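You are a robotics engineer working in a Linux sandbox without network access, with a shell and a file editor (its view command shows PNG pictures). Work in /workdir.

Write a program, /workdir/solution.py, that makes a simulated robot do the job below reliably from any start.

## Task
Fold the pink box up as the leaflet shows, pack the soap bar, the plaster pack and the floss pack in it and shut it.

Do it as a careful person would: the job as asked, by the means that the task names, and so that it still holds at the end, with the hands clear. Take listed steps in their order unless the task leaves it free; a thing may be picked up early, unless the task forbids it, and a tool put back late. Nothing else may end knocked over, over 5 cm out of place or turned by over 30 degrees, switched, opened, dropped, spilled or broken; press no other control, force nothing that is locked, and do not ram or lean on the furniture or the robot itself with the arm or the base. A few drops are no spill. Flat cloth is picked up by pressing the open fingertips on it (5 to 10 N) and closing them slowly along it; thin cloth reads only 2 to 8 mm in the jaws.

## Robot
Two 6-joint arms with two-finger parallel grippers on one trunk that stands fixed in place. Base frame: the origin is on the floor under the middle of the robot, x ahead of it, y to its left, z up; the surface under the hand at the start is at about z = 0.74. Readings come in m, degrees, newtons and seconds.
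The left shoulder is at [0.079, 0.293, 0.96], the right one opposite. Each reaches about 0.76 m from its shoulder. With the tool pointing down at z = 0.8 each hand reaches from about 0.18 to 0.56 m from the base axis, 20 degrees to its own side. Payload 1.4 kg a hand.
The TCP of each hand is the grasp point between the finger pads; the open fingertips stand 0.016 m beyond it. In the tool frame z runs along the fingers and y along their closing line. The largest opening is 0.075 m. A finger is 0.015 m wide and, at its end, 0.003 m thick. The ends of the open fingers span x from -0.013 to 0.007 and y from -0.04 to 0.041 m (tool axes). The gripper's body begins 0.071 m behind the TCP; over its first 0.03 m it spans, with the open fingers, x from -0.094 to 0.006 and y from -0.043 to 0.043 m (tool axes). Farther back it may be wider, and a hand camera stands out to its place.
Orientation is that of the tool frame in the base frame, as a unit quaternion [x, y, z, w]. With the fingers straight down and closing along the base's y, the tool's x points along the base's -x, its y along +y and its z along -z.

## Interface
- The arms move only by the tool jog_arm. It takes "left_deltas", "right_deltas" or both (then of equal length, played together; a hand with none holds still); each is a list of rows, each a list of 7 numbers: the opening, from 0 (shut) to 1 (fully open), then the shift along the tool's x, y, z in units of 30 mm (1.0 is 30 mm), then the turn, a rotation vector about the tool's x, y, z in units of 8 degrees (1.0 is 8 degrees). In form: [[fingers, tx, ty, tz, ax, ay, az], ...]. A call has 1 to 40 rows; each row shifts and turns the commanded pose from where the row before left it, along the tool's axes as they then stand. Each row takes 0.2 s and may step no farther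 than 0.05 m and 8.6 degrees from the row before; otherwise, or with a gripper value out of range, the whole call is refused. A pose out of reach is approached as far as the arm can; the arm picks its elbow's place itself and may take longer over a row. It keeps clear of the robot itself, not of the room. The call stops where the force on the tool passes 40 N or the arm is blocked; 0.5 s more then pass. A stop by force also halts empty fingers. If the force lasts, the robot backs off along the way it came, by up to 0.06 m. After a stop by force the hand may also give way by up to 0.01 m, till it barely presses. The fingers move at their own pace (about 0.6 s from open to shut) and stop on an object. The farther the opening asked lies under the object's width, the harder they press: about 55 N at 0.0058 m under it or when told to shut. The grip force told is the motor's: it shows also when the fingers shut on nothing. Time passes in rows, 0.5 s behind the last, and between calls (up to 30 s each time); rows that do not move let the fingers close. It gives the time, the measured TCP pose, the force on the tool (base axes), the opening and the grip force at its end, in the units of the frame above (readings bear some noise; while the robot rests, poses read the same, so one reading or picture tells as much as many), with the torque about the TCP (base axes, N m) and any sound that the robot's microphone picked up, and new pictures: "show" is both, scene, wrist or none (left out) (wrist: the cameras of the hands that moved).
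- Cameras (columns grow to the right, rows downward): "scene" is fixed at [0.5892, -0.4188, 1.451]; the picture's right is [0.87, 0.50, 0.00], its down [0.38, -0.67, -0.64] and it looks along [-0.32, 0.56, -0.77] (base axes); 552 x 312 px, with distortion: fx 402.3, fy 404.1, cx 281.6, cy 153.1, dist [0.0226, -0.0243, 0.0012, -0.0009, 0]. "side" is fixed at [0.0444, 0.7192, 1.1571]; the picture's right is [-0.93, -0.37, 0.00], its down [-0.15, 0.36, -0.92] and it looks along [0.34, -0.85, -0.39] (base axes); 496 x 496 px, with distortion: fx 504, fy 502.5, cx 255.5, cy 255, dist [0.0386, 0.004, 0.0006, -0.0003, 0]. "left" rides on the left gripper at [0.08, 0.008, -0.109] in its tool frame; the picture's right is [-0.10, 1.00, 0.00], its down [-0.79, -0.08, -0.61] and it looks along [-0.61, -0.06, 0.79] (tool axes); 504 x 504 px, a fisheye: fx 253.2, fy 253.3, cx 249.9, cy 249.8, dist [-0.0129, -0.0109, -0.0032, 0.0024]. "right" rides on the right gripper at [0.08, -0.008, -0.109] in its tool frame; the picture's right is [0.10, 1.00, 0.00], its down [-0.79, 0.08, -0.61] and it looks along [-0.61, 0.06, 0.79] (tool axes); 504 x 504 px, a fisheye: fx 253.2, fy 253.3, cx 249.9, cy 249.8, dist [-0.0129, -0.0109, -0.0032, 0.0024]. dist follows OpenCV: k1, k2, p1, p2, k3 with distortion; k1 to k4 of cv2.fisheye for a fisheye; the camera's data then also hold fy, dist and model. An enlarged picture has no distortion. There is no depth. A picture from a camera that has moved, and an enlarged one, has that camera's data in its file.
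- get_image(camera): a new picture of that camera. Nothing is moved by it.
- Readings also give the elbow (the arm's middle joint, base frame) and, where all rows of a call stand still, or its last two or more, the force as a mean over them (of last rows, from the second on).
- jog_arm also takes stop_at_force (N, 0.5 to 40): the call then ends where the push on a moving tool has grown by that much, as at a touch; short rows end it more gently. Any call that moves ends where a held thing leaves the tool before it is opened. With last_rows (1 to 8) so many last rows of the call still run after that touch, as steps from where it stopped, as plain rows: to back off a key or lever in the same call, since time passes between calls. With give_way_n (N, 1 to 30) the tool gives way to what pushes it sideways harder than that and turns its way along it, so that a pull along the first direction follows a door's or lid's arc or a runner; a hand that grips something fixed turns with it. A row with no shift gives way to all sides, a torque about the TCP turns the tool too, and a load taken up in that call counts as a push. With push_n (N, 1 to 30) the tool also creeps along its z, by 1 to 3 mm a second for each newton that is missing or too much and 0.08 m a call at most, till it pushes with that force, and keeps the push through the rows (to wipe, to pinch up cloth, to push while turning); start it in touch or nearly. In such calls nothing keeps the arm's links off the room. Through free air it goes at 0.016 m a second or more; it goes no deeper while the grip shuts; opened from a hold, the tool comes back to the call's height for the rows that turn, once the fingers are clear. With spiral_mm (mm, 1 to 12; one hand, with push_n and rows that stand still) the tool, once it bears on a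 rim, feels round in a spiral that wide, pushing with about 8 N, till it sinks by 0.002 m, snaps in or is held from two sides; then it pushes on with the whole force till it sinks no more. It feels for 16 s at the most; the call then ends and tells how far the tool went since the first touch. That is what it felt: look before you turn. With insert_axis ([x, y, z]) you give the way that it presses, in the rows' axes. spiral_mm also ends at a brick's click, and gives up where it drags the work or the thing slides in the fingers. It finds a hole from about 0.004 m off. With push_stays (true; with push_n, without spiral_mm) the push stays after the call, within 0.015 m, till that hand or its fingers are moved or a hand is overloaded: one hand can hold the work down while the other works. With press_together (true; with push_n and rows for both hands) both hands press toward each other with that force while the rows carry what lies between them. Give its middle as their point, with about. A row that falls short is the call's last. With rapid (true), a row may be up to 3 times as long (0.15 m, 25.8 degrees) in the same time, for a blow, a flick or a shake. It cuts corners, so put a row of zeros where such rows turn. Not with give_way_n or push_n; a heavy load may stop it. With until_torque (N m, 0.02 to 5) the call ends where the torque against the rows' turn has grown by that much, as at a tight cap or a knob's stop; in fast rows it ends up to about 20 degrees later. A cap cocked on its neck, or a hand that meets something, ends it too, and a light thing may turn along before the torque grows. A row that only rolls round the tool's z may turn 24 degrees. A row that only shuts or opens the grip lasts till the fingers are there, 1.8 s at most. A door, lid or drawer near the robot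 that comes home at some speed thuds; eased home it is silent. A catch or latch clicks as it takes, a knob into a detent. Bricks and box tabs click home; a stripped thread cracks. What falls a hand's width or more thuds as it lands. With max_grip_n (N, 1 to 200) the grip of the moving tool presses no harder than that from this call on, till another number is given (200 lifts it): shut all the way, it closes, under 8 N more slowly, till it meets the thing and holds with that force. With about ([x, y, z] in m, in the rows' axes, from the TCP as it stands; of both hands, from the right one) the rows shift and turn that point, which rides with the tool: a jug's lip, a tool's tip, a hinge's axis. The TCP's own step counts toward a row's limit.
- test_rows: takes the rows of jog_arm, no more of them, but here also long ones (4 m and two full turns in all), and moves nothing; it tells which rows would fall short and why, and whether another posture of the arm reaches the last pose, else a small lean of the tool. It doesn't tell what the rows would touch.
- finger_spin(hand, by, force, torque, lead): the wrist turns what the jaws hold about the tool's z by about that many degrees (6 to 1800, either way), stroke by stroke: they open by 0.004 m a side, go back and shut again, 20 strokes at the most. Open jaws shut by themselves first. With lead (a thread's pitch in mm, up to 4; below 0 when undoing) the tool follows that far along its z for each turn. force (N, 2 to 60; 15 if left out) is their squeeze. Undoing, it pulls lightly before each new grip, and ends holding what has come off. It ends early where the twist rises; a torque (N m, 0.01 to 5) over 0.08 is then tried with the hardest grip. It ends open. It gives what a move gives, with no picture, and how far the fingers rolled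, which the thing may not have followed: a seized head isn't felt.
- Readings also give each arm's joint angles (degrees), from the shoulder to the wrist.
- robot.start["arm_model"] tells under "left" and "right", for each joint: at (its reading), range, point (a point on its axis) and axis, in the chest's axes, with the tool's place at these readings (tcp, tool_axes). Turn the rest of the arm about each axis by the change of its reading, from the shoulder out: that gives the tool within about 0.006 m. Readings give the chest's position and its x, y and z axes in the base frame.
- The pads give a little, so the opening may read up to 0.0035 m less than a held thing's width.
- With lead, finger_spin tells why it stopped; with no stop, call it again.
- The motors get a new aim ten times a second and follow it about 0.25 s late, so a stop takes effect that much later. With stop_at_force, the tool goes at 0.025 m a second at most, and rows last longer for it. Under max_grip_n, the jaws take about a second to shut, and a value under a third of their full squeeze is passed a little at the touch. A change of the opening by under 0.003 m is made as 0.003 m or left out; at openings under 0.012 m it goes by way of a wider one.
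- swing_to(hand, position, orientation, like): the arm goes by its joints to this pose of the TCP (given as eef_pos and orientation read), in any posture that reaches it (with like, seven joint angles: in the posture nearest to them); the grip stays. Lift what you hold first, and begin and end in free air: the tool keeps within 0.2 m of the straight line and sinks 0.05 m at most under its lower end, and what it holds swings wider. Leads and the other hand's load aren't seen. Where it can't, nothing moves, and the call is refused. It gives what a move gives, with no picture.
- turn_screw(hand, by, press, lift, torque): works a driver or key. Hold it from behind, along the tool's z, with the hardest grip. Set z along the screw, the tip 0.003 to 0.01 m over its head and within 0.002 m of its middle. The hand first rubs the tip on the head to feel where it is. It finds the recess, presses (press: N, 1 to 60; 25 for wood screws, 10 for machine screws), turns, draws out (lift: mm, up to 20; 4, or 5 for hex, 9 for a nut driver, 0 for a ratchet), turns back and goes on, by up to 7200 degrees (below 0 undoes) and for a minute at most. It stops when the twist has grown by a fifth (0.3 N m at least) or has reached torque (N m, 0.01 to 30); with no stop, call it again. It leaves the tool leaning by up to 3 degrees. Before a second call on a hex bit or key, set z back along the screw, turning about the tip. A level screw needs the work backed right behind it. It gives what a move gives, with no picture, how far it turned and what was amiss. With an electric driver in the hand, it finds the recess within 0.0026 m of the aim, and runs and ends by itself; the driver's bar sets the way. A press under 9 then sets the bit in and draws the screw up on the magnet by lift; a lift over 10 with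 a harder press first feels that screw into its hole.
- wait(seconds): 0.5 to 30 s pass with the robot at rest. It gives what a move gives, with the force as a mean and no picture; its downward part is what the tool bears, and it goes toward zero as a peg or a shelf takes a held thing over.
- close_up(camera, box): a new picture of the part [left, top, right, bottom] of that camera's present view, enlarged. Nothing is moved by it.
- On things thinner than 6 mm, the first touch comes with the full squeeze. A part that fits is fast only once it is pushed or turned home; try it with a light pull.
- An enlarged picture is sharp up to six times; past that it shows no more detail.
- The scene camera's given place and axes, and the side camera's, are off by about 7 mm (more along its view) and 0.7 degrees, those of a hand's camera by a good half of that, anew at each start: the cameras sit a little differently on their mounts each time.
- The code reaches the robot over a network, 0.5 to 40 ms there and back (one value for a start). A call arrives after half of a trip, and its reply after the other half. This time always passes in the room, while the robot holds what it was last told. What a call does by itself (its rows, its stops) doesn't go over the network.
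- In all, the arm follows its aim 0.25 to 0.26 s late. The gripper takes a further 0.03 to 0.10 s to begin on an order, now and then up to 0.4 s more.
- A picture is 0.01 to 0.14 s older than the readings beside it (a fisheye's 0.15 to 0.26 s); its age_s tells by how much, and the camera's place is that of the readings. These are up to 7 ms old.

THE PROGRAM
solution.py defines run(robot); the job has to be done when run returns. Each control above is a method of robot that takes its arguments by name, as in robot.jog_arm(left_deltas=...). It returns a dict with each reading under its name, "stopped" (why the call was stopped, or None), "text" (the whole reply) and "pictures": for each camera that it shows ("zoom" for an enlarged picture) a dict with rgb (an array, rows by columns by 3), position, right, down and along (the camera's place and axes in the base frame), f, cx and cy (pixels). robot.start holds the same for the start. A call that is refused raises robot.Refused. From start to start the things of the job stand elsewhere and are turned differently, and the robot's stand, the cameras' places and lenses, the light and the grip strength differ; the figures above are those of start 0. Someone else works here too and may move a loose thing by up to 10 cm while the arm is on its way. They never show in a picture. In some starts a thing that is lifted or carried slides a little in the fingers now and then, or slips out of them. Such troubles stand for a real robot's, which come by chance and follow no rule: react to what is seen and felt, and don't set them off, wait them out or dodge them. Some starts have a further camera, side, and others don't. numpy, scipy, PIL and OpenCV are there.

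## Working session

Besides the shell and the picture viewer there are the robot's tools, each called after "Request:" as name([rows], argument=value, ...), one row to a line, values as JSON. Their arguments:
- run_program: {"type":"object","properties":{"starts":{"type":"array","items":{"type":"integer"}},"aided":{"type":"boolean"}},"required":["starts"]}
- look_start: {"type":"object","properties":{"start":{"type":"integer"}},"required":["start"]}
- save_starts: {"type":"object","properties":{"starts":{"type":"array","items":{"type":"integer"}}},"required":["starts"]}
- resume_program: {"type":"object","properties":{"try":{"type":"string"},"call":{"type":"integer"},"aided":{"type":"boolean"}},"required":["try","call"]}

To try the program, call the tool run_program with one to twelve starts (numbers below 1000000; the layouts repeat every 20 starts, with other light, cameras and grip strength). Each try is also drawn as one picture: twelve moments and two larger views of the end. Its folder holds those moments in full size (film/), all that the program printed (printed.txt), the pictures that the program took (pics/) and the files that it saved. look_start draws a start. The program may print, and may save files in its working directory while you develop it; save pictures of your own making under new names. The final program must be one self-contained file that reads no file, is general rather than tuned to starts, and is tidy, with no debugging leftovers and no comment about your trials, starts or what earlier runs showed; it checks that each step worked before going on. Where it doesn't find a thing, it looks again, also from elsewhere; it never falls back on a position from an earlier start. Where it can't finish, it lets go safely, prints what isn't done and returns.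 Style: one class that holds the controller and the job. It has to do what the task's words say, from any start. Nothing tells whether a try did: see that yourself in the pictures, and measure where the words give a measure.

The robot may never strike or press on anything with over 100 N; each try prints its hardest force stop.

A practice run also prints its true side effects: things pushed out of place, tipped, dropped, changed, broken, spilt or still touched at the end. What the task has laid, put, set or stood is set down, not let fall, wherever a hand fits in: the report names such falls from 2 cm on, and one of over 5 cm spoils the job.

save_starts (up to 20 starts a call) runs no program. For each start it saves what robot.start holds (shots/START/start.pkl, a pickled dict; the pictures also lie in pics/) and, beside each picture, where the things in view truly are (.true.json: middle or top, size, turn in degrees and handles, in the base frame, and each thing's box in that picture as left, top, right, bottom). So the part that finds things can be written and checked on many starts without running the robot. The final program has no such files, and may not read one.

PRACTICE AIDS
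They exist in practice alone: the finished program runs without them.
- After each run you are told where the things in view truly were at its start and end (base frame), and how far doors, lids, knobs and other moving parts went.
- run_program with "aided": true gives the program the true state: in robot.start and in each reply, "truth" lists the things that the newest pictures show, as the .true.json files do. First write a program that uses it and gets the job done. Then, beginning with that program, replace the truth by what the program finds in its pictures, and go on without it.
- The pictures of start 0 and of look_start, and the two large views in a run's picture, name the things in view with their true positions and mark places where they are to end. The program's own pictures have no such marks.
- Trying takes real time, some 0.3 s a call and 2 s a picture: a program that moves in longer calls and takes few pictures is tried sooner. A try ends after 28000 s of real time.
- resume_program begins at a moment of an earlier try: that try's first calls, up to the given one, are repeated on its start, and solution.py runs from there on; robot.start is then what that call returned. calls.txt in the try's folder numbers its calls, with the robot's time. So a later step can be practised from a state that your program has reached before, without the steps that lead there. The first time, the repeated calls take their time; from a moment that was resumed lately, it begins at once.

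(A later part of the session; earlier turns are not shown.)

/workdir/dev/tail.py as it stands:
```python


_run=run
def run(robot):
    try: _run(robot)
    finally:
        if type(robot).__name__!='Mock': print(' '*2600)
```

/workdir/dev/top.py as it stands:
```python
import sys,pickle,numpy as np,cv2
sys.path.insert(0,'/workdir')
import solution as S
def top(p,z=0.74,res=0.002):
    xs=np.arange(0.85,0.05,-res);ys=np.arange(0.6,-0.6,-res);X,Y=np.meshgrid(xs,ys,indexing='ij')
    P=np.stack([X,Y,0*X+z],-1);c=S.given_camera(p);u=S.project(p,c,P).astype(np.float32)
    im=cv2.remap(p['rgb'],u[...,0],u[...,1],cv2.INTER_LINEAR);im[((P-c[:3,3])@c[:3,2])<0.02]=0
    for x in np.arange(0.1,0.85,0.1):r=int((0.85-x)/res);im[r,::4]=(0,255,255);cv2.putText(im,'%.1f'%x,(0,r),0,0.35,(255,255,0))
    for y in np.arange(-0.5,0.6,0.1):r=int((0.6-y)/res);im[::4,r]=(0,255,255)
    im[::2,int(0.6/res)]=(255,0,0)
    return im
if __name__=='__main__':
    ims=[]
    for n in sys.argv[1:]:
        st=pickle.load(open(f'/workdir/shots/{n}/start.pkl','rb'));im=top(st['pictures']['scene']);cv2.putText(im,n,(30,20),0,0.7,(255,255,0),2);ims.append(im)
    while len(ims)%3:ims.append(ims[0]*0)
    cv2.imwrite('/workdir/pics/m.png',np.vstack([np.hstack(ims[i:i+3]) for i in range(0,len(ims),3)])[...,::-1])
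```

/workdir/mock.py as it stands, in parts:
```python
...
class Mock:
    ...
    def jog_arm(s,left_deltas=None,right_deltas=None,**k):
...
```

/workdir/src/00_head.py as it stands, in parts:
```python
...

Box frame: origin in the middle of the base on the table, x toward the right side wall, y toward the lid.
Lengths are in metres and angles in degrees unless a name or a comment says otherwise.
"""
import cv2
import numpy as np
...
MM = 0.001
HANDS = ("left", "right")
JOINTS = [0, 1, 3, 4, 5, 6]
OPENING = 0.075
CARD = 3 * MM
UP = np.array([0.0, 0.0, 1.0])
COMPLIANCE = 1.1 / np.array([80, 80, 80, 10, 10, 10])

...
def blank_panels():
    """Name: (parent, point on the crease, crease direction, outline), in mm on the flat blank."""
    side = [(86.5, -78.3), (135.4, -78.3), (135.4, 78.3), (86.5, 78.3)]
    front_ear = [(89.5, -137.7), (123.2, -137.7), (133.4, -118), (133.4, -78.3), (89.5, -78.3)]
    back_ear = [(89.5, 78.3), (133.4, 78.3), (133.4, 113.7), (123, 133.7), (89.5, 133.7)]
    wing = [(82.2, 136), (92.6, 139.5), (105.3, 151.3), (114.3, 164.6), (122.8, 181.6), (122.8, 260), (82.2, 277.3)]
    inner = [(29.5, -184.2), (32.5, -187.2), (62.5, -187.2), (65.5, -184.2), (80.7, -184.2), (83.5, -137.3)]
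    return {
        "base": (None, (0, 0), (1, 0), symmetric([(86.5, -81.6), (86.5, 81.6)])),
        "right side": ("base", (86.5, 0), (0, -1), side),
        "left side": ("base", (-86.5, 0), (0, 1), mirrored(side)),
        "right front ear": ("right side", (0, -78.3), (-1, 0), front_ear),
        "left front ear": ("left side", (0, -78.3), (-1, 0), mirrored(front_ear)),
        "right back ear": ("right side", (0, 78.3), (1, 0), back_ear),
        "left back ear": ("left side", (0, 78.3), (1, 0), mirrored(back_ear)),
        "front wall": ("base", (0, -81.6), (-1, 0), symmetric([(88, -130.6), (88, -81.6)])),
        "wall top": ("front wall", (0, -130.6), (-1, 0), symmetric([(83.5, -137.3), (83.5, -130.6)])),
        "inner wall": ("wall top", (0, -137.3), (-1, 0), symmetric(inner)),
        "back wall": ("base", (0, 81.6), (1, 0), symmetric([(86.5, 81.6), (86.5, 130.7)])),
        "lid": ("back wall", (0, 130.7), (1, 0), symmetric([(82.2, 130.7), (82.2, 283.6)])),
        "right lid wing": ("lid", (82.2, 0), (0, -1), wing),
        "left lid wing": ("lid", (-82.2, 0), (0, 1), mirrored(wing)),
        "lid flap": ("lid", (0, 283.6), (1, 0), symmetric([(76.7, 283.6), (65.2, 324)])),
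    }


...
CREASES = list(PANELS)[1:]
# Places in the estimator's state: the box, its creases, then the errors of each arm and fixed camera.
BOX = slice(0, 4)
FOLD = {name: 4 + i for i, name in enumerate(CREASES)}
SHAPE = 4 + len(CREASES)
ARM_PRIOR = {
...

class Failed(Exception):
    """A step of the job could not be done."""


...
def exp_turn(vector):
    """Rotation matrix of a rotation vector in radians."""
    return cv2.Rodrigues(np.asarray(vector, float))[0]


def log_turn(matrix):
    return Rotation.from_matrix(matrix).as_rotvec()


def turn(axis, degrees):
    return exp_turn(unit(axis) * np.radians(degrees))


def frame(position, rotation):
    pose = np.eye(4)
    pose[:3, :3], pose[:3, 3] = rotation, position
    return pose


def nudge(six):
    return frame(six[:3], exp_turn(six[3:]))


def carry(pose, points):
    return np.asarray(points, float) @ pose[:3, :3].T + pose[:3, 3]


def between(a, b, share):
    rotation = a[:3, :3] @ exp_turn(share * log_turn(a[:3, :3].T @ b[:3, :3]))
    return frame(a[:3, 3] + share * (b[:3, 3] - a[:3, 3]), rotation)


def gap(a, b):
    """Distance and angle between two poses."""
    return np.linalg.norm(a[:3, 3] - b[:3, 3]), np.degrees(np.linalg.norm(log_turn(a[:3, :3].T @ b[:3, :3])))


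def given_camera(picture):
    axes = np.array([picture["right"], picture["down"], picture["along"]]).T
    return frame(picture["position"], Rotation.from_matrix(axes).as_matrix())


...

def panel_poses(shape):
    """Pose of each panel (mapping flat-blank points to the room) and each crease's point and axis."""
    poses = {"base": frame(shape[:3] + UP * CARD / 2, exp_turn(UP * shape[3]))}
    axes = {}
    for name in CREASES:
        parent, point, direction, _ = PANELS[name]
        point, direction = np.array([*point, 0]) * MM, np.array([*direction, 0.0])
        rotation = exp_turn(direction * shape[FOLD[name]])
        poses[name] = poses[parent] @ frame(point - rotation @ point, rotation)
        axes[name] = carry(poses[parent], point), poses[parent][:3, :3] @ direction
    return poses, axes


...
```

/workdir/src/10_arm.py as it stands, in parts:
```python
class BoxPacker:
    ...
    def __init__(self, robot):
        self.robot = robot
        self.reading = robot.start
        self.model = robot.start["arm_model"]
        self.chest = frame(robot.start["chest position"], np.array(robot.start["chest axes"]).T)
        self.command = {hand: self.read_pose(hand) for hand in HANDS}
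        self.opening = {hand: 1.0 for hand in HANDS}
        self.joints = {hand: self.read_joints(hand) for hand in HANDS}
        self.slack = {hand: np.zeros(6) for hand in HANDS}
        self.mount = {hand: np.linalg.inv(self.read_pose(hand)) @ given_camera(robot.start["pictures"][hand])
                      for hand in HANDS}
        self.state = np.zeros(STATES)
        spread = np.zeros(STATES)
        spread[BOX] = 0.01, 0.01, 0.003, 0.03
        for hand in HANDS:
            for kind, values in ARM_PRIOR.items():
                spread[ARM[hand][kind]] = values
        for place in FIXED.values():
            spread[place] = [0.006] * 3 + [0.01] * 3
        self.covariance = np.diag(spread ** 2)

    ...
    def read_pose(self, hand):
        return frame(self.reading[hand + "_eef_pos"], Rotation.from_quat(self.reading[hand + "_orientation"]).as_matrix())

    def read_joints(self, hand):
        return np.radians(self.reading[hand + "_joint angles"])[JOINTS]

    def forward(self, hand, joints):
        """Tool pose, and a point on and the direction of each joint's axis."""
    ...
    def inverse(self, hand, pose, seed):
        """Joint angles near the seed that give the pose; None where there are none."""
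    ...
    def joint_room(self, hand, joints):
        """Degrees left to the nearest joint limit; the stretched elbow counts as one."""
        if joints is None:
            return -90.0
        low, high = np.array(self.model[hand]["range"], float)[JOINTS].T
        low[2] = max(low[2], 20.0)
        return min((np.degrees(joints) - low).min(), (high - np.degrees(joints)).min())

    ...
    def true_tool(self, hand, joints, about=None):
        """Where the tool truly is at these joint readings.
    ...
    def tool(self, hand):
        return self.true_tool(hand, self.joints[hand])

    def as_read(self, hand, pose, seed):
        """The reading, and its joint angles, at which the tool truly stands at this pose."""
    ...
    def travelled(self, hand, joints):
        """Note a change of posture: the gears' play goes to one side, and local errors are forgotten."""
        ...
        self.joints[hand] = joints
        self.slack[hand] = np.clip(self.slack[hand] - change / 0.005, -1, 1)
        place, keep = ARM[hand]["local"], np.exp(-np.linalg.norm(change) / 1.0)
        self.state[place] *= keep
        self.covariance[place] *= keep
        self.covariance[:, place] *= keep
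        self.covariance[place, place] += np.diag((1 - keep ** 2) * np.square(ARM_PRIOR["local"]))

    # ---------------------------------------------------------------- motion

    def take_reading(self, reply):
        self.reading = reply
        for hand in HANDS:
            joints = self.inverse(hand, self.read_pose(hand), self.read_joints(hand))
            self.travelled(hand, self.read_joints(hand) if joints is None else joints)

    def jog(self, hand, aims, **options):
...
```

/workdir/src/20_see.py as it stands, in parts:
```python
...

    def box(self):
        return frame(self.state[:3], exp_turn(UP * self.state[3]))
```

View /workdir/pics/m.png

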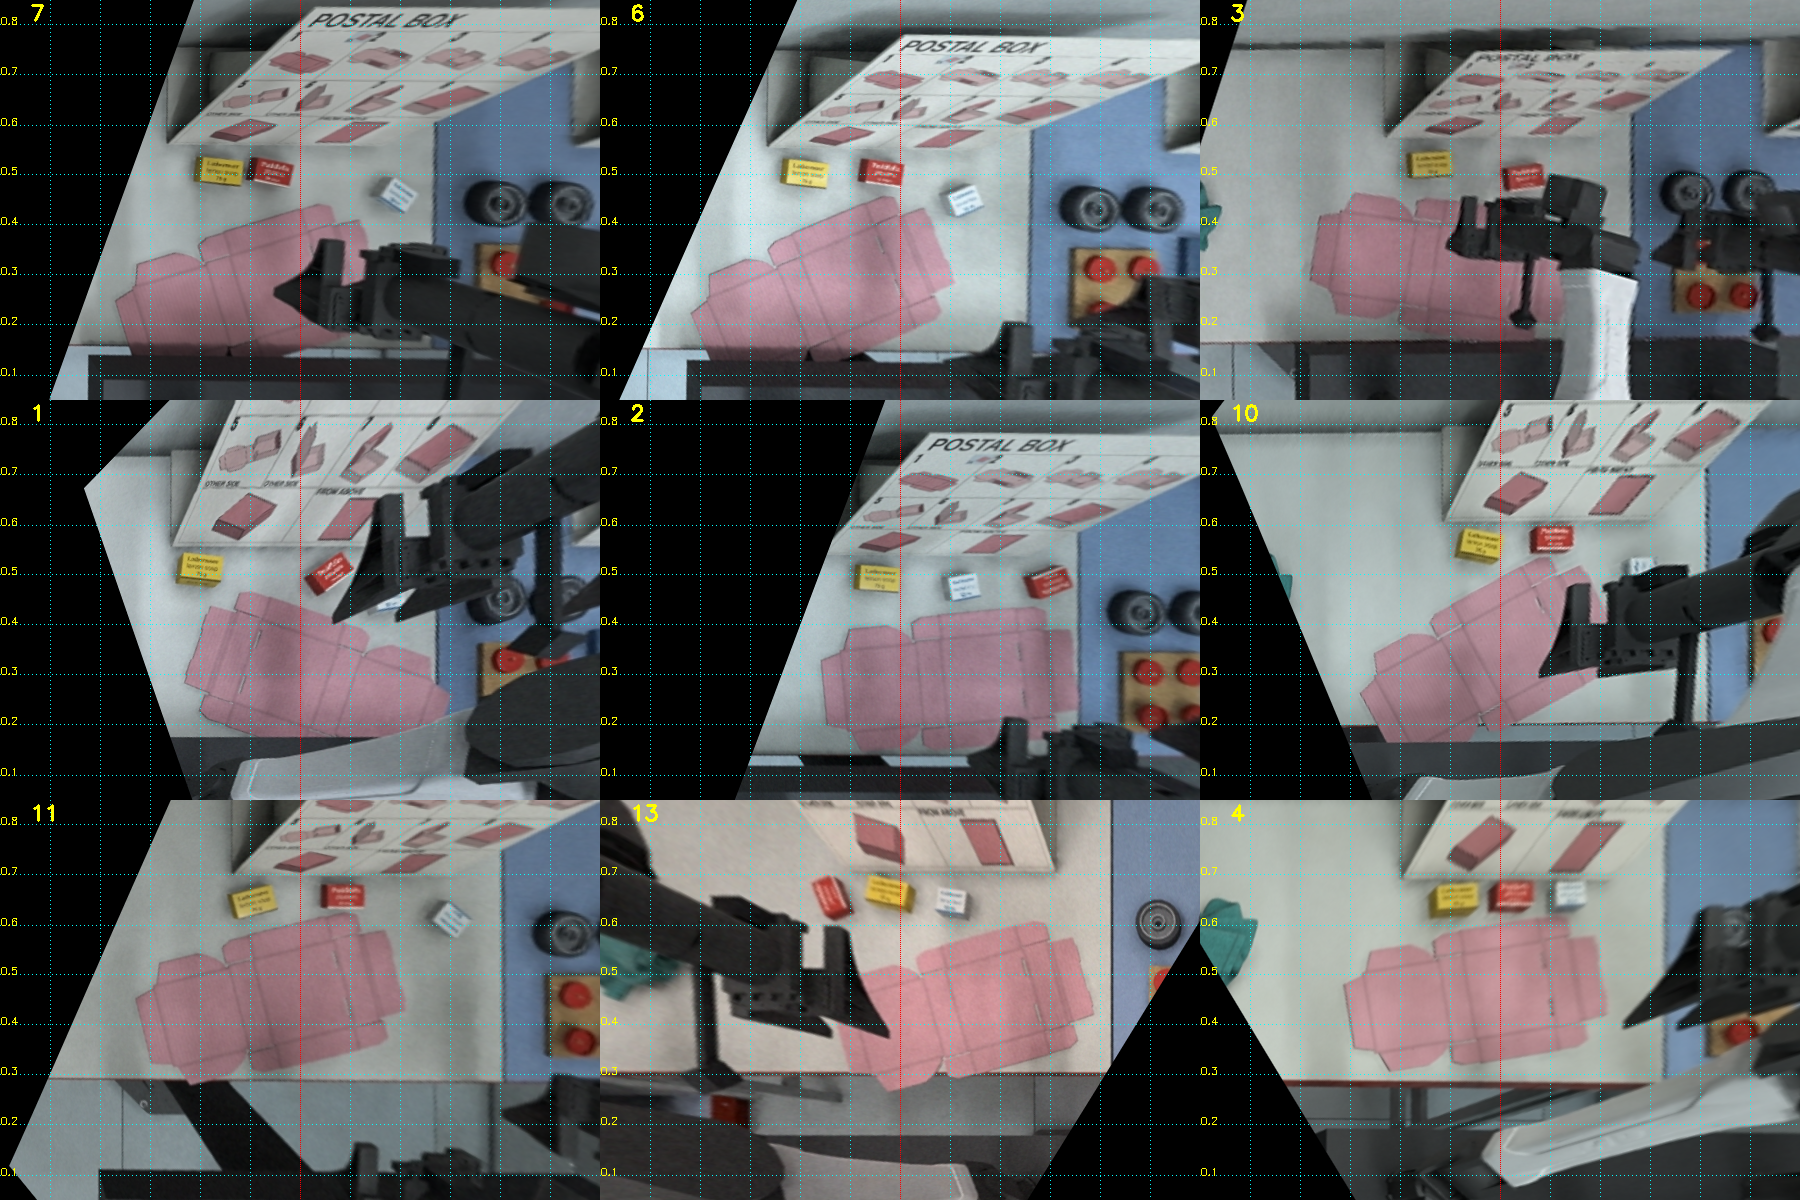

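```bash
cd /workdir
cp -r src src_old
python3 - <<'E'
p='/workdir/src/00_head.py';t=open(p).read()
t=t.replace('"right side"','"far side"').replace('"left side"','"near side"').replace('"right front ear"','"far front ear"').replace('"left front ear"','"near front ear"').replace('"right back ear"','"far back ear"').replace('"left back ear"','"near back ear"').replace('"right lid wing"','"far wing"').replace('"left lid wing"','"near wing"').replace('"lid flap"','"flap"')
t=t.replace('''Box frame: origin in the middle of the base on the table, x toward the right side wall, y toward the lid.
Lengths are in metres and angles in degrees unless a name or a comment says otherwise.
"""
import cv2''','''Box frame: origin on the table under the middle of the base, y toward the lid, x toward the side that lies
farther from the robot. It is left-handed where the lid lies to the robot's right, so that the same moves
serve with the hands' parts swapped. Places in the box frame and openings are in mm, the room is in metres.
"""
from collections import namedtuple

import cv2''')
t=t.replace('OPENING = 0.075\n','OPENING = 75\n').replace('UP = np.array([0.0, 0.0, 1.0])\n','X, Y, UP = np.eye(3)\n')
t=t.replace('''BOX = slice(0, 4)
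FOLD = {name: 4 + i for i, name in enumerate(CREASES)}
SHAPE = 4 + len(CREASES)''','''BOX, HANDED = slice(0, 4), 4
FOLD = {name: 5 + i for i, name in enumerate(CREASES)}
SHAPE = 5 + len(CREASES)''')
t=t.replace('''class Failed(Exception):''','''# A true tool pose, an opening, and the (force, point) pairs that the hand is to press with there.
Aim = namedtuple("Aim", "pose width pushes")


class Failed(Exception):''')
t=t.replace('''def given_camera(picture):''','''def stance(yaw=0, lean=0, roll=0):
    """Tool axes. At yaw 0 the jaws close along y, lean points the fingers toward x and roll toward y."""
    return turn(UP, yaw) @ turn(Y, -lean) @ turn(X, roll) @ np.diag([-1.0, 1.0, -1.0])


def polar(degrees):
    return np.cos(np.radians(degrees)), np.sin(np.radians(degrees))


def given_camera(picture):''')
t=t.replace('''def panel_poses(shape):''','''def box_frame(shape):
    return frame(shape[:3], exp_turn(UP * shape[3]) @ np.diag([np.sign(shape[HANDED]), 1, 1]))


def panel_poses(shape):''')
t=t.replace('''    poses = {"base": frame(shape[:3] + UP * CARD / 2, exp_turn(UP * shape[3]))}''','''    poses = {"base": box_frame(shape) @ frame(UP * CARD / 2, np.eye(3))}''')
t=t.replace('''poses[parent][:3, :3] @ direction
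''','''poses[parent][:3, :3] @ direction * np.sign(shape[HANDED])
''')
open(p,'w').write(t)

p='/workdir/src/10_arm.py';t=open(p).read()
t=t[:t.index('    # ---------------------------------------------------------------- motion')]
t=t.replace('''        self.opening = {hand: 1.0 for hand in HANDS}
''','''        self.opening = {hand: OPENING for hand in HANDS}
''')
t+='''    def reach(self, hand, pose):
        """Joint angles for a true pose, whatever the arm's present posture; None where there are none."""
        foot = self.forward(hand, self.joints[hand])[1][0]
        bearing = np.arctan2(pose[1, 3] - foot[1], pose[0, 3] - foot[0])
        twist = (bearing - np.arctan2(-pose[1, 0], -pose[0, 0]) + np.pi) % (2 * np.pi) - np.pi
        joints = self.as_read(hand, pose, np.r_[self.facing(hand, bearing, twist)])[1]
        return joints if self.joint_room(hand, joints) > 2 else None

    def leaning(self, hand, pose):
        """The pose, leaned away from the arm's foot by as little as brings it within reach."""
        across = np.cross(pose[:3, 3] - self.forward(hand, self.joints[hand])[1][0], UP)
        for lean in (0, 5, 10, 15, 20, 25, 30, 40, 50, -10, -20):
            leaned = frame(pose[:3, 3], turn(across, lean) @ pose[:3, :3])
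            if self.reach(hand, leaned) is not None:
                return leaned
        raise Failed(f"the {hand} arm cannot reach {np.round(pose[:3, 3], 3)}")

    # ---------------------------------------------------------------- motion

    def take_reading(self, reply):
        self.reading = reply
        for hand in HANDS:
            joints = self.inverse(hand, self.read_pose(hand), self.read_joints(hand))
            self.travelled(hand, self.read_joints(hand) if joints is None else joints)

    def wait(self, seconds):
        self.take_reading(self.robot.wait(seconds=seconds))

    def jog(self, steps, **options):
        """Command each hand's list of (pose as read, opening), one a row. Returns whether all rows ran."""
        for first in range(0, len(next(iter(steps.values()))), 40):
            rows = {hand: [] for hand in steps}
            for hand in steps:
                for pose, width in steps[hand][first:first + 40]:
                    step = np.linalg.inv(self.command[hand]) @ pose
                    shift, twist = step[:3, 3], log_turn(step[:3, :3])
                    rows[hand].append([float(v) for v in (width / OPENING, *(shift / 0.03), *(np.degrees(twist) / 8))])
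                    self.command[hand], self.opening[hand] = self.command[hand] @ nudge(np.r_[shift, twist]), width
            reply = self.robot.jog_arm(**{hand + "_deltas": rows[hand] for hand in steps}, **options)
            self.take_reading(reply)
            if reply["stopped"] or "out of reach" in reply["text"]:
                self.command.update({hand: self.read_pose(hand) for hand in steps})
                return False
        return True

    def command_for(self, hand, aim):
        """The command under which the soft joints come to rest at the aim, pressing as it asks."""
        pose, joints = self.as_read(hand, aim.pose, self.joints[hand])
        if self.joint_room(hand, joints) < 0.5:
            raise Failed(f"the {hand} arm cannot reach {np.round(aim.pose[:3, 3], 3)}")
        self.travelled(hand, joints)
        if not aim.pushes:
            return pose
        _, points, axes = self.forward(hand, joints)
        torque = sum(np.cross(axes, point - points) @ force for force, point in aim.pushes)
        return self.forward(hand, joints + torque * COMPLIANCE)[0]

    def move_both(self, plans, pace=30, **options):
        """Take the hands through their aims together, along straight lines, by at most pace (mm) a row."""
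        steps = {hand: [(self.command[hand], self.opening[hand])] for hand in plans}
        for aims in zip(*plans.values()):
            legs = {hand: (*steps[hand][-1], self.command_for(hand, aim), aim.width) for hand, aim in zip(plans, aims)}
            gaps = np.array([gap(start, end) for start, _, end, _ in legs.values()])
            count = max(1, int(np.ceil((gaps / [pace * MM, 8]).max())))
            for hand, (start, first, end, last) in legs.items():
                steps[hand] += [(between(start, end, share), last if min(first, last) == 0 else first + share * (last - first))
                                for share in np.arange(1, count + 1) / count]
        return self.jog({hand: rows[1:] for hand, rows in steps.items()}, **options)

    def move(self, hand, aims, pace=30, **options):
        return self.move_both({hand: aims}, pace, **options)

    def settle(self, hand, aim, within=0.7 * MM):
        """Work against the joints' friction until the tool rests at the aim."""
        for _ in range(3):
            miss = aim.pose[:3, 3] - self.tool(hand)[:3, 3]
            if np.linalg.norm(miss) < within:
                return
            shifted = frame(np.clip(miss, -6 * MM, 6 * MM), np.eye(3)) @ self.command[hand]
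            self.jog({hand: [(shifted, self.opening[hand])]})

    def jaws(self, hand, width, force=200):
        """Open or shut the fingers, squeezing with no more than the force. Returns the opening reached."""
        self.jog({hand: [(self.command[hand], width)]}, max_grip_n=force)
        return self.width(hand)

    def width(self, hand):
        return self.reading[hand + "_width"] / MM

    def raised(self, hand, pose, height):
        rise = max(0.0, self.state[2] + height * MM - pose[2, 3])
        return self.leaning(hand, frame(UP * rise, np.eye(3)) @ pose)

    def travel(self, hand, aim, height=120):
        """Go up to the height, across by the joints, and down to the aim."""
        here = self.tool(hand)
        start, end = self.raised(hand, here, height), self.raised(hand, aim.pose, height)
        first, last = self.reach(hand, start), self.reach(hand, end)
        count = max(1, int(np.ceil(np.abs(last - first).max() / 0.25)))
        across = [self.true_tool(hand, first + (last - first) * k / count) for k in range(1, count + 1)]
        aims = [Aim(start, self.opening[hand], ())] + [Aim(pose, aim.width, ()) for pose in across] + [aim]
        if not self.move(hand, aims, 45):
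            raise Failed(f"the {hand} arm was stopped on its way")

    def ease(self, hand, rise=20):
        """Stop pressing where the hand now is, then lift it."""
        here = self.tool(hand)
        self.move(hand, [Aim(frame(UP * up * MM, np.eye(3)) @ here, self.opening[hand], ()) for up in (3, rise)], 20)

    def park(self, hand, height=120):
        side = 1 if hand == "left" else -1
        pose = frame([0.29, side * 0.36, self.state[2] + 0.24], stance(-side * 45, 5))
        self.travel(hand, Aim(pose, self.opening[hand], ()), height)

    def aim(self, point, axes, width, finger=0, force=None):
        """Aim that puts a fingertip (1 or -1; 0 for their middle) at a point of the box frame and presses there."""
        box = box_frame(self.state)
        tip = np.array([2, finger * width / 2, 15.5])
        pose = box @ frame((point - axes @ tip) * MM, axes) @ np.diag([1, np.sign(self.state[HANDED]), 1, 1])
        pushes = () if force is None else ((box[:3, :3] @ force, carry(box, np.multiply(point, MM))),)
        return Aim(pose, width, pushes)

    def fingertip(self, hand, finger=0):
        """Where a fingertip is in the box frame."""
        tip = np.array([2, np.sign(self.state[HANDED]) * finger * self.width(hand) / 2, 15.5]) * MM
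        return carry(np.linalg.inv(box_frame(self.state)) @ self.tool(hand), tip) / MM

'''
open(p,'w').write(t)
p='/workdir/src/20_see.py';t=open(p).read()
t=t[:t.index('    def box(self):')]
open(p,'w').write(t)
E
python3 - <<'E'
import pickle,numpy as np
s=pickle.load(open('/workdir/shots/5/start.pkl','rb'))
for h in('left','right'):
    m=s['arm_model'][h];print(h,m['at'],m['range']);print(np.round(m['point'],3).tolist());print(np.round(m['axis'],2).tolist(),m['tcp'],np.round(m['tool_axes'],2).tolist())
print([k for k in s])
E
cat handfit.py | head -40
```

```text
left [30.28, 14.62, 0.0, 80.98, 83.8, 89.62, 30.16] [[-148.0, 173.0], [-88.0, 118.0], [0.0, 0.0], [2.0, 175.0], [-88.0, 88.0], [2.0, 178.0], [-118.0, 118.0]]
[[0.06, 0.3, -0.041], [0.077, 0.29, 0.0], [0.077, 0.29, 0.0], [0.135, 0.256, 0.256], [0.35, 0.13, 0.291], [0.385, 0.11, 0.218], [0.351, 0.13, 0.182]]
[[0.0, 0.0, -1.0], [0.5, 0.86, 0.0], [0.0, 0.0, 0.0], [0.5, 0.86, 0.0], [0.5, 0.86, 0.0], [0.86, -0.5, 0.01], [-0.01, 0.01, 1.0]] [0.3081, 0.1283, 0.0507] [[-1.0, 0.0, -0.01], [0.0, 1.0, -0.01], [0.01, -0.01, -1.0]]
right [34.32, 21.48, 0.0, 85.46, 73.07, 90.21, 34.15] [[-148.0, 173.0], [-88.0, 118.0], [0.0, 0.0], [2.0, 175.0], [-88.0, 88.0], [2.0, 178.0], [-118.0, 118.0]]
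[[0.06, -0.3, -0.041], [0.076, -0.289, 0.0], [0.076, -0.289, 0.0], [0.156, -0.234, 0.246], [0.364, -0.092, 0.232], [0.397, -0.07, 0.158], [0.364, -0.092, 0.122]]
[[0.0, 0.0, 1.0], [-0.56, 0.83, 0.0], [0.0, 0.0, 0.0], [-0.56, 0.83, 0.0], [-0.56, 0.83, 0.0], [-0.83, -0.56, 0.0], [0.0, -0.0, -1.0]] [0.3207, -0.0929, -0.0087] [[-1.0, -0.0, -0.0], [-0.0, 1.0, -0.0], [0.0, -0.0, -1.0]]
['stopped', 'text', 'time', 'left_eef_pos', 'left_orientation', 'left_force', 'left_wrist_torque', 'left_width', 'left_grip_force', 'left_joint angles', 'left_elbow', 'right_eef_pos', 'right_orientation', 'right_force', 'right_wrist_torque', 'right_width', 'right_grip_force', 'right_joint angles', 'right_elbow', 'chest position', 'chest axes', 'pictures', 'arm_model']
import pickle
from mock import *
from solution import *
from mont import mont
log=pickle.load(open('runs/003_start0/log.pkl','rb'))
def prism(levels):
    return np.array([(x,y,z) for z,xs,ys in levels for x in xs for y in ys],float)
def parts(w,sg=1):
    h=w/2;P=[]
    for s in(-1,1):
        def lv(z,x0,t,i=0): return (z,(x0,7),(s*(h+i),s*(h+t)))
        P+=[prism([lv(16,-3,2.5),lv(-18,-33,8)]),prism([lv(-18,-33,8),lv(-42,-62,19)]),prism([lv(-42,-62,19),lv(-54,-94,24),lv(-68,-94,24)])]
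    P.append(prism([(z,(-94,6),(-43,43)) for z in(-62,-86)]))
    P.append(np.array([(-44+31*np.cos(a),31*np.sin(a),z) for a in np.arange(8)*np.pi/4+np.pi/8 for z in(-86,-190)]))
    P.append(prism([(z,(-94,-70),(-16,16)) for z in(-86,-112)]))
    P.append(prism([(z,(-15,80),(sg*8-5,sg*8+5)) for z in(-114,-125)]))
    P.append(prism([(z,(73,104),(sg*8-13,sg*8+13)) for z in(-103,-135)]))
    return P
from scipy.spatial import ConvexHull
ims=[];last=None
for t,r in log:
    if t=='go':last=r
    if t=='zoom' and len(ims)<10:
        p=r['pictures']['zoom'];T=frame(last['left_eef_pos'],Rot.from_quat(last['left_orientation']).as_matrix())
        im=(255*(p['rgb'][...,::-1]/255.)**0.6).astype(np.uint8).copy()
        for P in parts(last['left_width']*1000):
            u=project(p,given_camera(p),carry(T,P*MM)+np.array(eval(sys.argv[1]))*MM);hull=cv2.convexHull(u.astype(np.float32)).astype(int)
            cv2.polylines(im,[hull],True,(0,255,0),1)
        ims.append(im)
mont([ims[i] for i in(0,3,4,5,7,8)],'pics/m.png',3,1.1)
```

```bash
cd /workdir; ls; ls src dev; wc -l src/*.py dev/*.py mock.py; cat mk.sh; cat src/00_head.py
```

```text
cal1.pkl
cal1.py
cal2.py
dev
geo0.py
handfit.py
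last.sh
mk.sh
mock.py
mont.py
pics
rect.py
runs
shots
showtrue.py
solution.py
src
src_old
start0
tips.py
tips2.py
tri.py
dev:
e1.py
e2.py
e3.py
e4.py
e5.py
e6.py
e7.py
e8.py
e9.py
geom.py
harness.py
lib0.py
stiff.py
tail.py
top.py

src:
00_head.py
10_arm.py
20_see.py
  222 src/00_head.py
  246 src/10_arm.py
  147 src/20_see.py
   27 dev/e1.py
   23 dev/e2.py
   22 dev/e3.py
   22 dev/e4.py
   22 dev/e5.py
   25 dev/e6.py
   21 dev/e7.py
   27 dev/e8.py
   19 dev/e9.py
   61 dev/geom.py
   57 dev/harness.py
   33 dev/lib0.py
   13 dev/stiff.py
    7 dev/tail.py
   17 dev/top.py
   33 mock.py
 1044 total
#!/bin/bash
cd /workdir
if [ -n "$1" ]; then cat src/*.py dev/harness.py "$@" dev/tail.py > solution.py; else cat src/*.py > solution.py; fi
python3 -c "import solution"
"""Fold a roll-end postal box from its flat blank, pack three things in it and shut it.

Box frame: origin on the table under the middle of the base, y toward the lid, x toward the side that lies
farther from the robot. It is left-handed where the lid lies to the robot's right, so that the same moves
serve with the hands' parts swapped. Places in the box frame and openings are in mm, the room is in metres.
"""
from collections import namedtuple

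import cv2
import numpy as np
from scipy.ndimage import map_coordinates
from scipy.spatial.transform import Rotation

MM = 0.001
HANDS = ("left", "right")
JOINTS = [0, 1, 3, 4, 5, 6]
OPENING = 75
CARD = 3 * MM
X, Y, UP = np.eye(3)
COMPLIANCE = 1.1 / np.array([80, 80, 80, 10, 10, 10])


def mirrored(points):
    return [(-x, y) for x, y in reversed(points)]


def symmetric(half):
    return half + mirrored(half)


def blank_panels():
    """Name: (parent, point on the crease, crease direction, outline), in mm on the flat blank."""
    side = [(86.5, -78.3), (135.4, -78.3), (135.4, 78.3), (86.5, 78.3)]
    front_ear = [(89.5, -137.7), (123.2, -137.7), (133.4, -118), (133.4, -78.3), (89.5, -78.3)]
    back_ear = [(89.5, 78.3), (133.4, 78.3), (133.4, 113.7), (123, 133.7), (89.5, 133.7)]
    wing = [(82.2, 136), (92.6, 139.5), (105.3, 151.3), (114.3, 164.6), (122.8, 181.6), (122.8, 260), (82.2, 277.3)]
    inner = [(29.5, -184.2), (32.5, -187.2), (62.5, -187.2), (65.5, -184.2), (80.7, -184.2), (83.5, -137.3)]
    return {
        "base": (None, (0, 0), (1, 0), symmetric([(86.5, -81.6), (86.5, 81.6)])),
        "far side": ("base", (86.5, 0), (0, -1), side),
        "near side": ("base", (-86.5, 0), (0, 1), mirrored(side)),
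        "far front ear": ("far side", (0, -78.3), (-1, 0), front_ear),
        "near front ear": ("near side", (0, -78.3), (-1, 0), mirrored(front_ear)),
        "far back ear": ("far side", (0, 78.3), (1, 0), back_ear),
        "near back ear": ("near side", (0, 78.3), (1, 0), mirrored(back_ear)),
        "front wall": ("base", (0, -81.6), (-1, 0), symmetric([(88, -130.6), (88, -81.6)])),
        "wall top": ("front wall", (0, -130.6), (-1, 0), symmetric([(83.5, -137.3), (83.5, -130.6)])),
        "inner wall": ("wall top", (0, -137.3), (-1, 0), symmetric(inner)),
        "back wall": ("base", (0, 81.6), (1, 0), symmetric([(86.5, 81.6), (86.5, 130.7)])),
        "lid": ("back wall", (0, 130.7), (1, 0), symmetric([(82.2, 130.7), (82.2, 283.6)])),
        "far wing": ("lid", (82.2, 0), (0, -1), wing),
        "near wing": ("lid", (-82.2, 0), (0, 1), mirrored(wing)),
        "flap": ("lid", (0, 283.6), (1, 0), symmetric([(76.7, 283.6), (65.2, 324)])),
    }


PANELS = blank_panels()
CREASES = list(PANELS)[1:]

# Places in the estimator's state: the box, its creases, then the errors of each arm and fixed camera.
BOX, HANDED = slice(0, 4), 4
FOLD = {name: 5 + i for i, name in enumerate(CREASES)}
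SHAPE = 5 + len(CREASES)
ARM_PRIOR = {
    "zero": [0.015, 0.015, 0.015, 0.02, 0.02, 0.05],
    "gain": [0.01] * 6,
    "sag": [0.0, 0.0015, 0.0015, 0.008, 0.01, 0.0],
    "play": [0.002, 0.001, 0.001, 0.002, 0.002, 0.003],
    "local": [0.002, 0.002, 0.003, 0.004, 0.004, 0.004],
    "foot": [0.002] * 3 + [0.004] * 3,
    "mount": [0.003] * 3 + [0.005] * 3,
}
ARM_SIZE = 6 * len(ARM_PRIOR)
ARM = {hand: {kind: slice(SHAPE + i * ARM_SIZE + 6 * j, SHAPE + i * ARM_SIZE + 6 * j + 6)
              for j, kind in enumerate(ARM_PRIOR)} for i, hand in enumerate(HANDS)}
FIXED = {name: slice(SHAPE + 2 * ARM_SIZE + 6 * i, SHAPE + 2 * ARM_SIZE + 6 * i + 6)
         for i, name in enumerate(("scene", "side"))}
STATES = SHAPE + 2 * ARM_SIZE + 12


# A true tool pose, an opening, and the (force, point) pairs that the hand is to press with there.
Aim = namedtuple("Aim", "pose width pushes")


class Failed(Exception):
    """A step of the job could not be done."""


def unit(v):
    return np.asarray(v, float) / np.linalg.norm(v)


def skew(v):
    return np.array([[0, -v[2], v[1]], [v[2], 0, -v[0]], [-v[1], v[0], 0]])


def exp_turn(vector):
    """Rotation matrix of a rotation vector in radians."""
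    return cv2.Rodrigues(np.asarray(vector, float))[0]


def log_turn(matrix):
    return Rotation.from_matrix(matrix).as_rotvec()


def turn(axis, degrees):
    return exp_turn(unit(axis) * np.radians(degrees))


def frame(position, rotation):
    pose = np.eye(4)
    pose[:3, :3], pose[:3, 3] = rotation, position
    return pose


def nudge(six):
    return frame(six[:3], exp_turn(six[3:]))


def carry(pose, points):
    return np.asarray(points, float) @ pose[:3, :3].T + pose[:3, 3]


def between(a, b, share):
    rotation = a[:3, :3] @ exp_turn(share * log_turn(a[:3, :3].T @ b[:3, :3]))
    return frame(a[:3, 3] + share * (b[:3, 3] - a[:3, 3]), rotation)


def gap(a, b):
    """Distance and angle between two poses."""
    return np.linalg.norm(a[:3, 3] - b[:3, 3]), np.degrees(np.linalg.norm(log_turn(a[:3, :3].T @ b[:3, :3])))


def stance(yaw=0, lean=0, roll=0):
    """Tool axes. At yaw 0 the jaws close along y, lean points the fingers toward x and roll toward y."""
    return turn(UP, yaw) @ turn(Y, -lean) @ turn(X, roll) @ np.diag([-1.0, 1.0, -1.0])


def polar(degrees):
    return np.cos(np.radians(degrees)), np.sin(np.radians(degrees))


def given_camera(picture):
    axes = np.array([picture["right"], picture["down"], picture["along"]]).T
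    return frame(picture["position"], Rotation.from_matrix(axes).as_matrix())


def project(picture, camera, points):
    """Pixels of points, for the lens of this picture standing at this pose."""
    x, y, z = np.moveaxis((points - camera[:3, 3]) @ camera[:3, :3], -1, 0)
    k = picture.get("dist")
    if picture.get("model") == "fisheye":
        radius = np.hypot(x, y) + 1e-12
        angle = np.arctan2(radius, z)
        scale = angle * np.polyval([k[3], k[2], k[1], k[0], 1], np.minimum(angle, 1.2) ** 2) / radius
        x, y = x * scale, y * scale
    else:
        x, y = x / np.maximum(z, MM), y / np.maximum(z, MM)
        if k is not None:
            r2 = np.minimum(x * x + y * y, 1.0)
            scale = np.polyval([k[4], k[1], k[0], 1], r2)
            x, y = (x * scale + 2 * k[2] * x * y + k[3] * (r2 + 2 * x * x),
                    y * scale + 2 * k[3] * x * y + k[2] * (r2 + 2 * y * y))
    return np.stack([picture["cx"] + picture["f"] * x, picture["cy"] + picture.get("fy", picture["f"]) * y], -1)


def sample(image, pixels):
    return map_coordinates(image, [pixels[..., 1], pixels[..., 0]], order=1, cval=np.nan)


def box_frame(shape):
    return frame(shape[:3], exp_turn(UP * shape[3]) @ np.diag([np.sign(shape[HANDED]), 1, 1]))


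def panel_poses(shape):
    """Pose of each panel (mapping flat-blank points to the room) and each crease's point and axis."""
    poses = {"base": box_frame(shape) @ frame(UP * CARD / 2, np.eye(3))}
    axes = {}
    for name in CREASES:
        parent, point, direction, _ = PANELS[name]
        point, direction = np.array([*point, 0]) * MM, np.array([*direction, 0.0])
        rotation = exp_turn(direction * shape[FOLD[name]])
        poses[name] = poses[parent] @ frame(point - rotation @ point, rotation)
        axes[name] = carry(poses[parent], point), poses[parent][:3, :3] @ direction * np.sign(shape[HANDED])
    return poses, axes


def outline(name):
    return np.array(PANELS[name][3], float) * MM


def on_panel(name, points, margin=0.0):
    """Whether flat-blank points lie on the panel's convex hull, widened by the margin."""
    corners = cv2.convexHull(outline(name).astype(np.float32))[:, 0].astype(float)
    along = np.roll(corners, -1, 0) - corners
    outward = np.c_[along[:, 1], -along[:, 0]] / np.linalg.norm(along, axis=1)[:, None]
    return (points[..., :2] @ outward.T - (corners * outward).sum(1) < margin).all(-1)


def rim_samples(name, step=5 * MM):
    """Points along a panel's outline, their outward normals, and the panel (or "") creased on there."""
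    corners = outline(name)
    relatives = [other for other in PANELS if PANELS[other][0] == name or other == PANELS[name][0]]
    points, normals = [], []
    for a, b in zip(corners, np.roll(corners, -1, 0)):
        length = np.linalg.norm(b - a)
        if length > 10 * MM:
            count = max(1, round((length - 5 * MM) / step))
            along = (b - a) / length
            for distance in 2.5 * MM + (np.arange(count) + 0.5) / count * (length - 5 * MM):
                points.append([*(a + along * distance), 0])
                normals.append([along[1], -along[0], 0])
    points, normals = np.array(points), np.array(normals)
    joined = np.full(len(points), "", object)
    for other in relatives:
        joined[on_panel(other, points + 0.5 * MM * normals)] = other
    return points, normals, joined


RIMS = {name: rim_samples(name) for name in PANELS}
```

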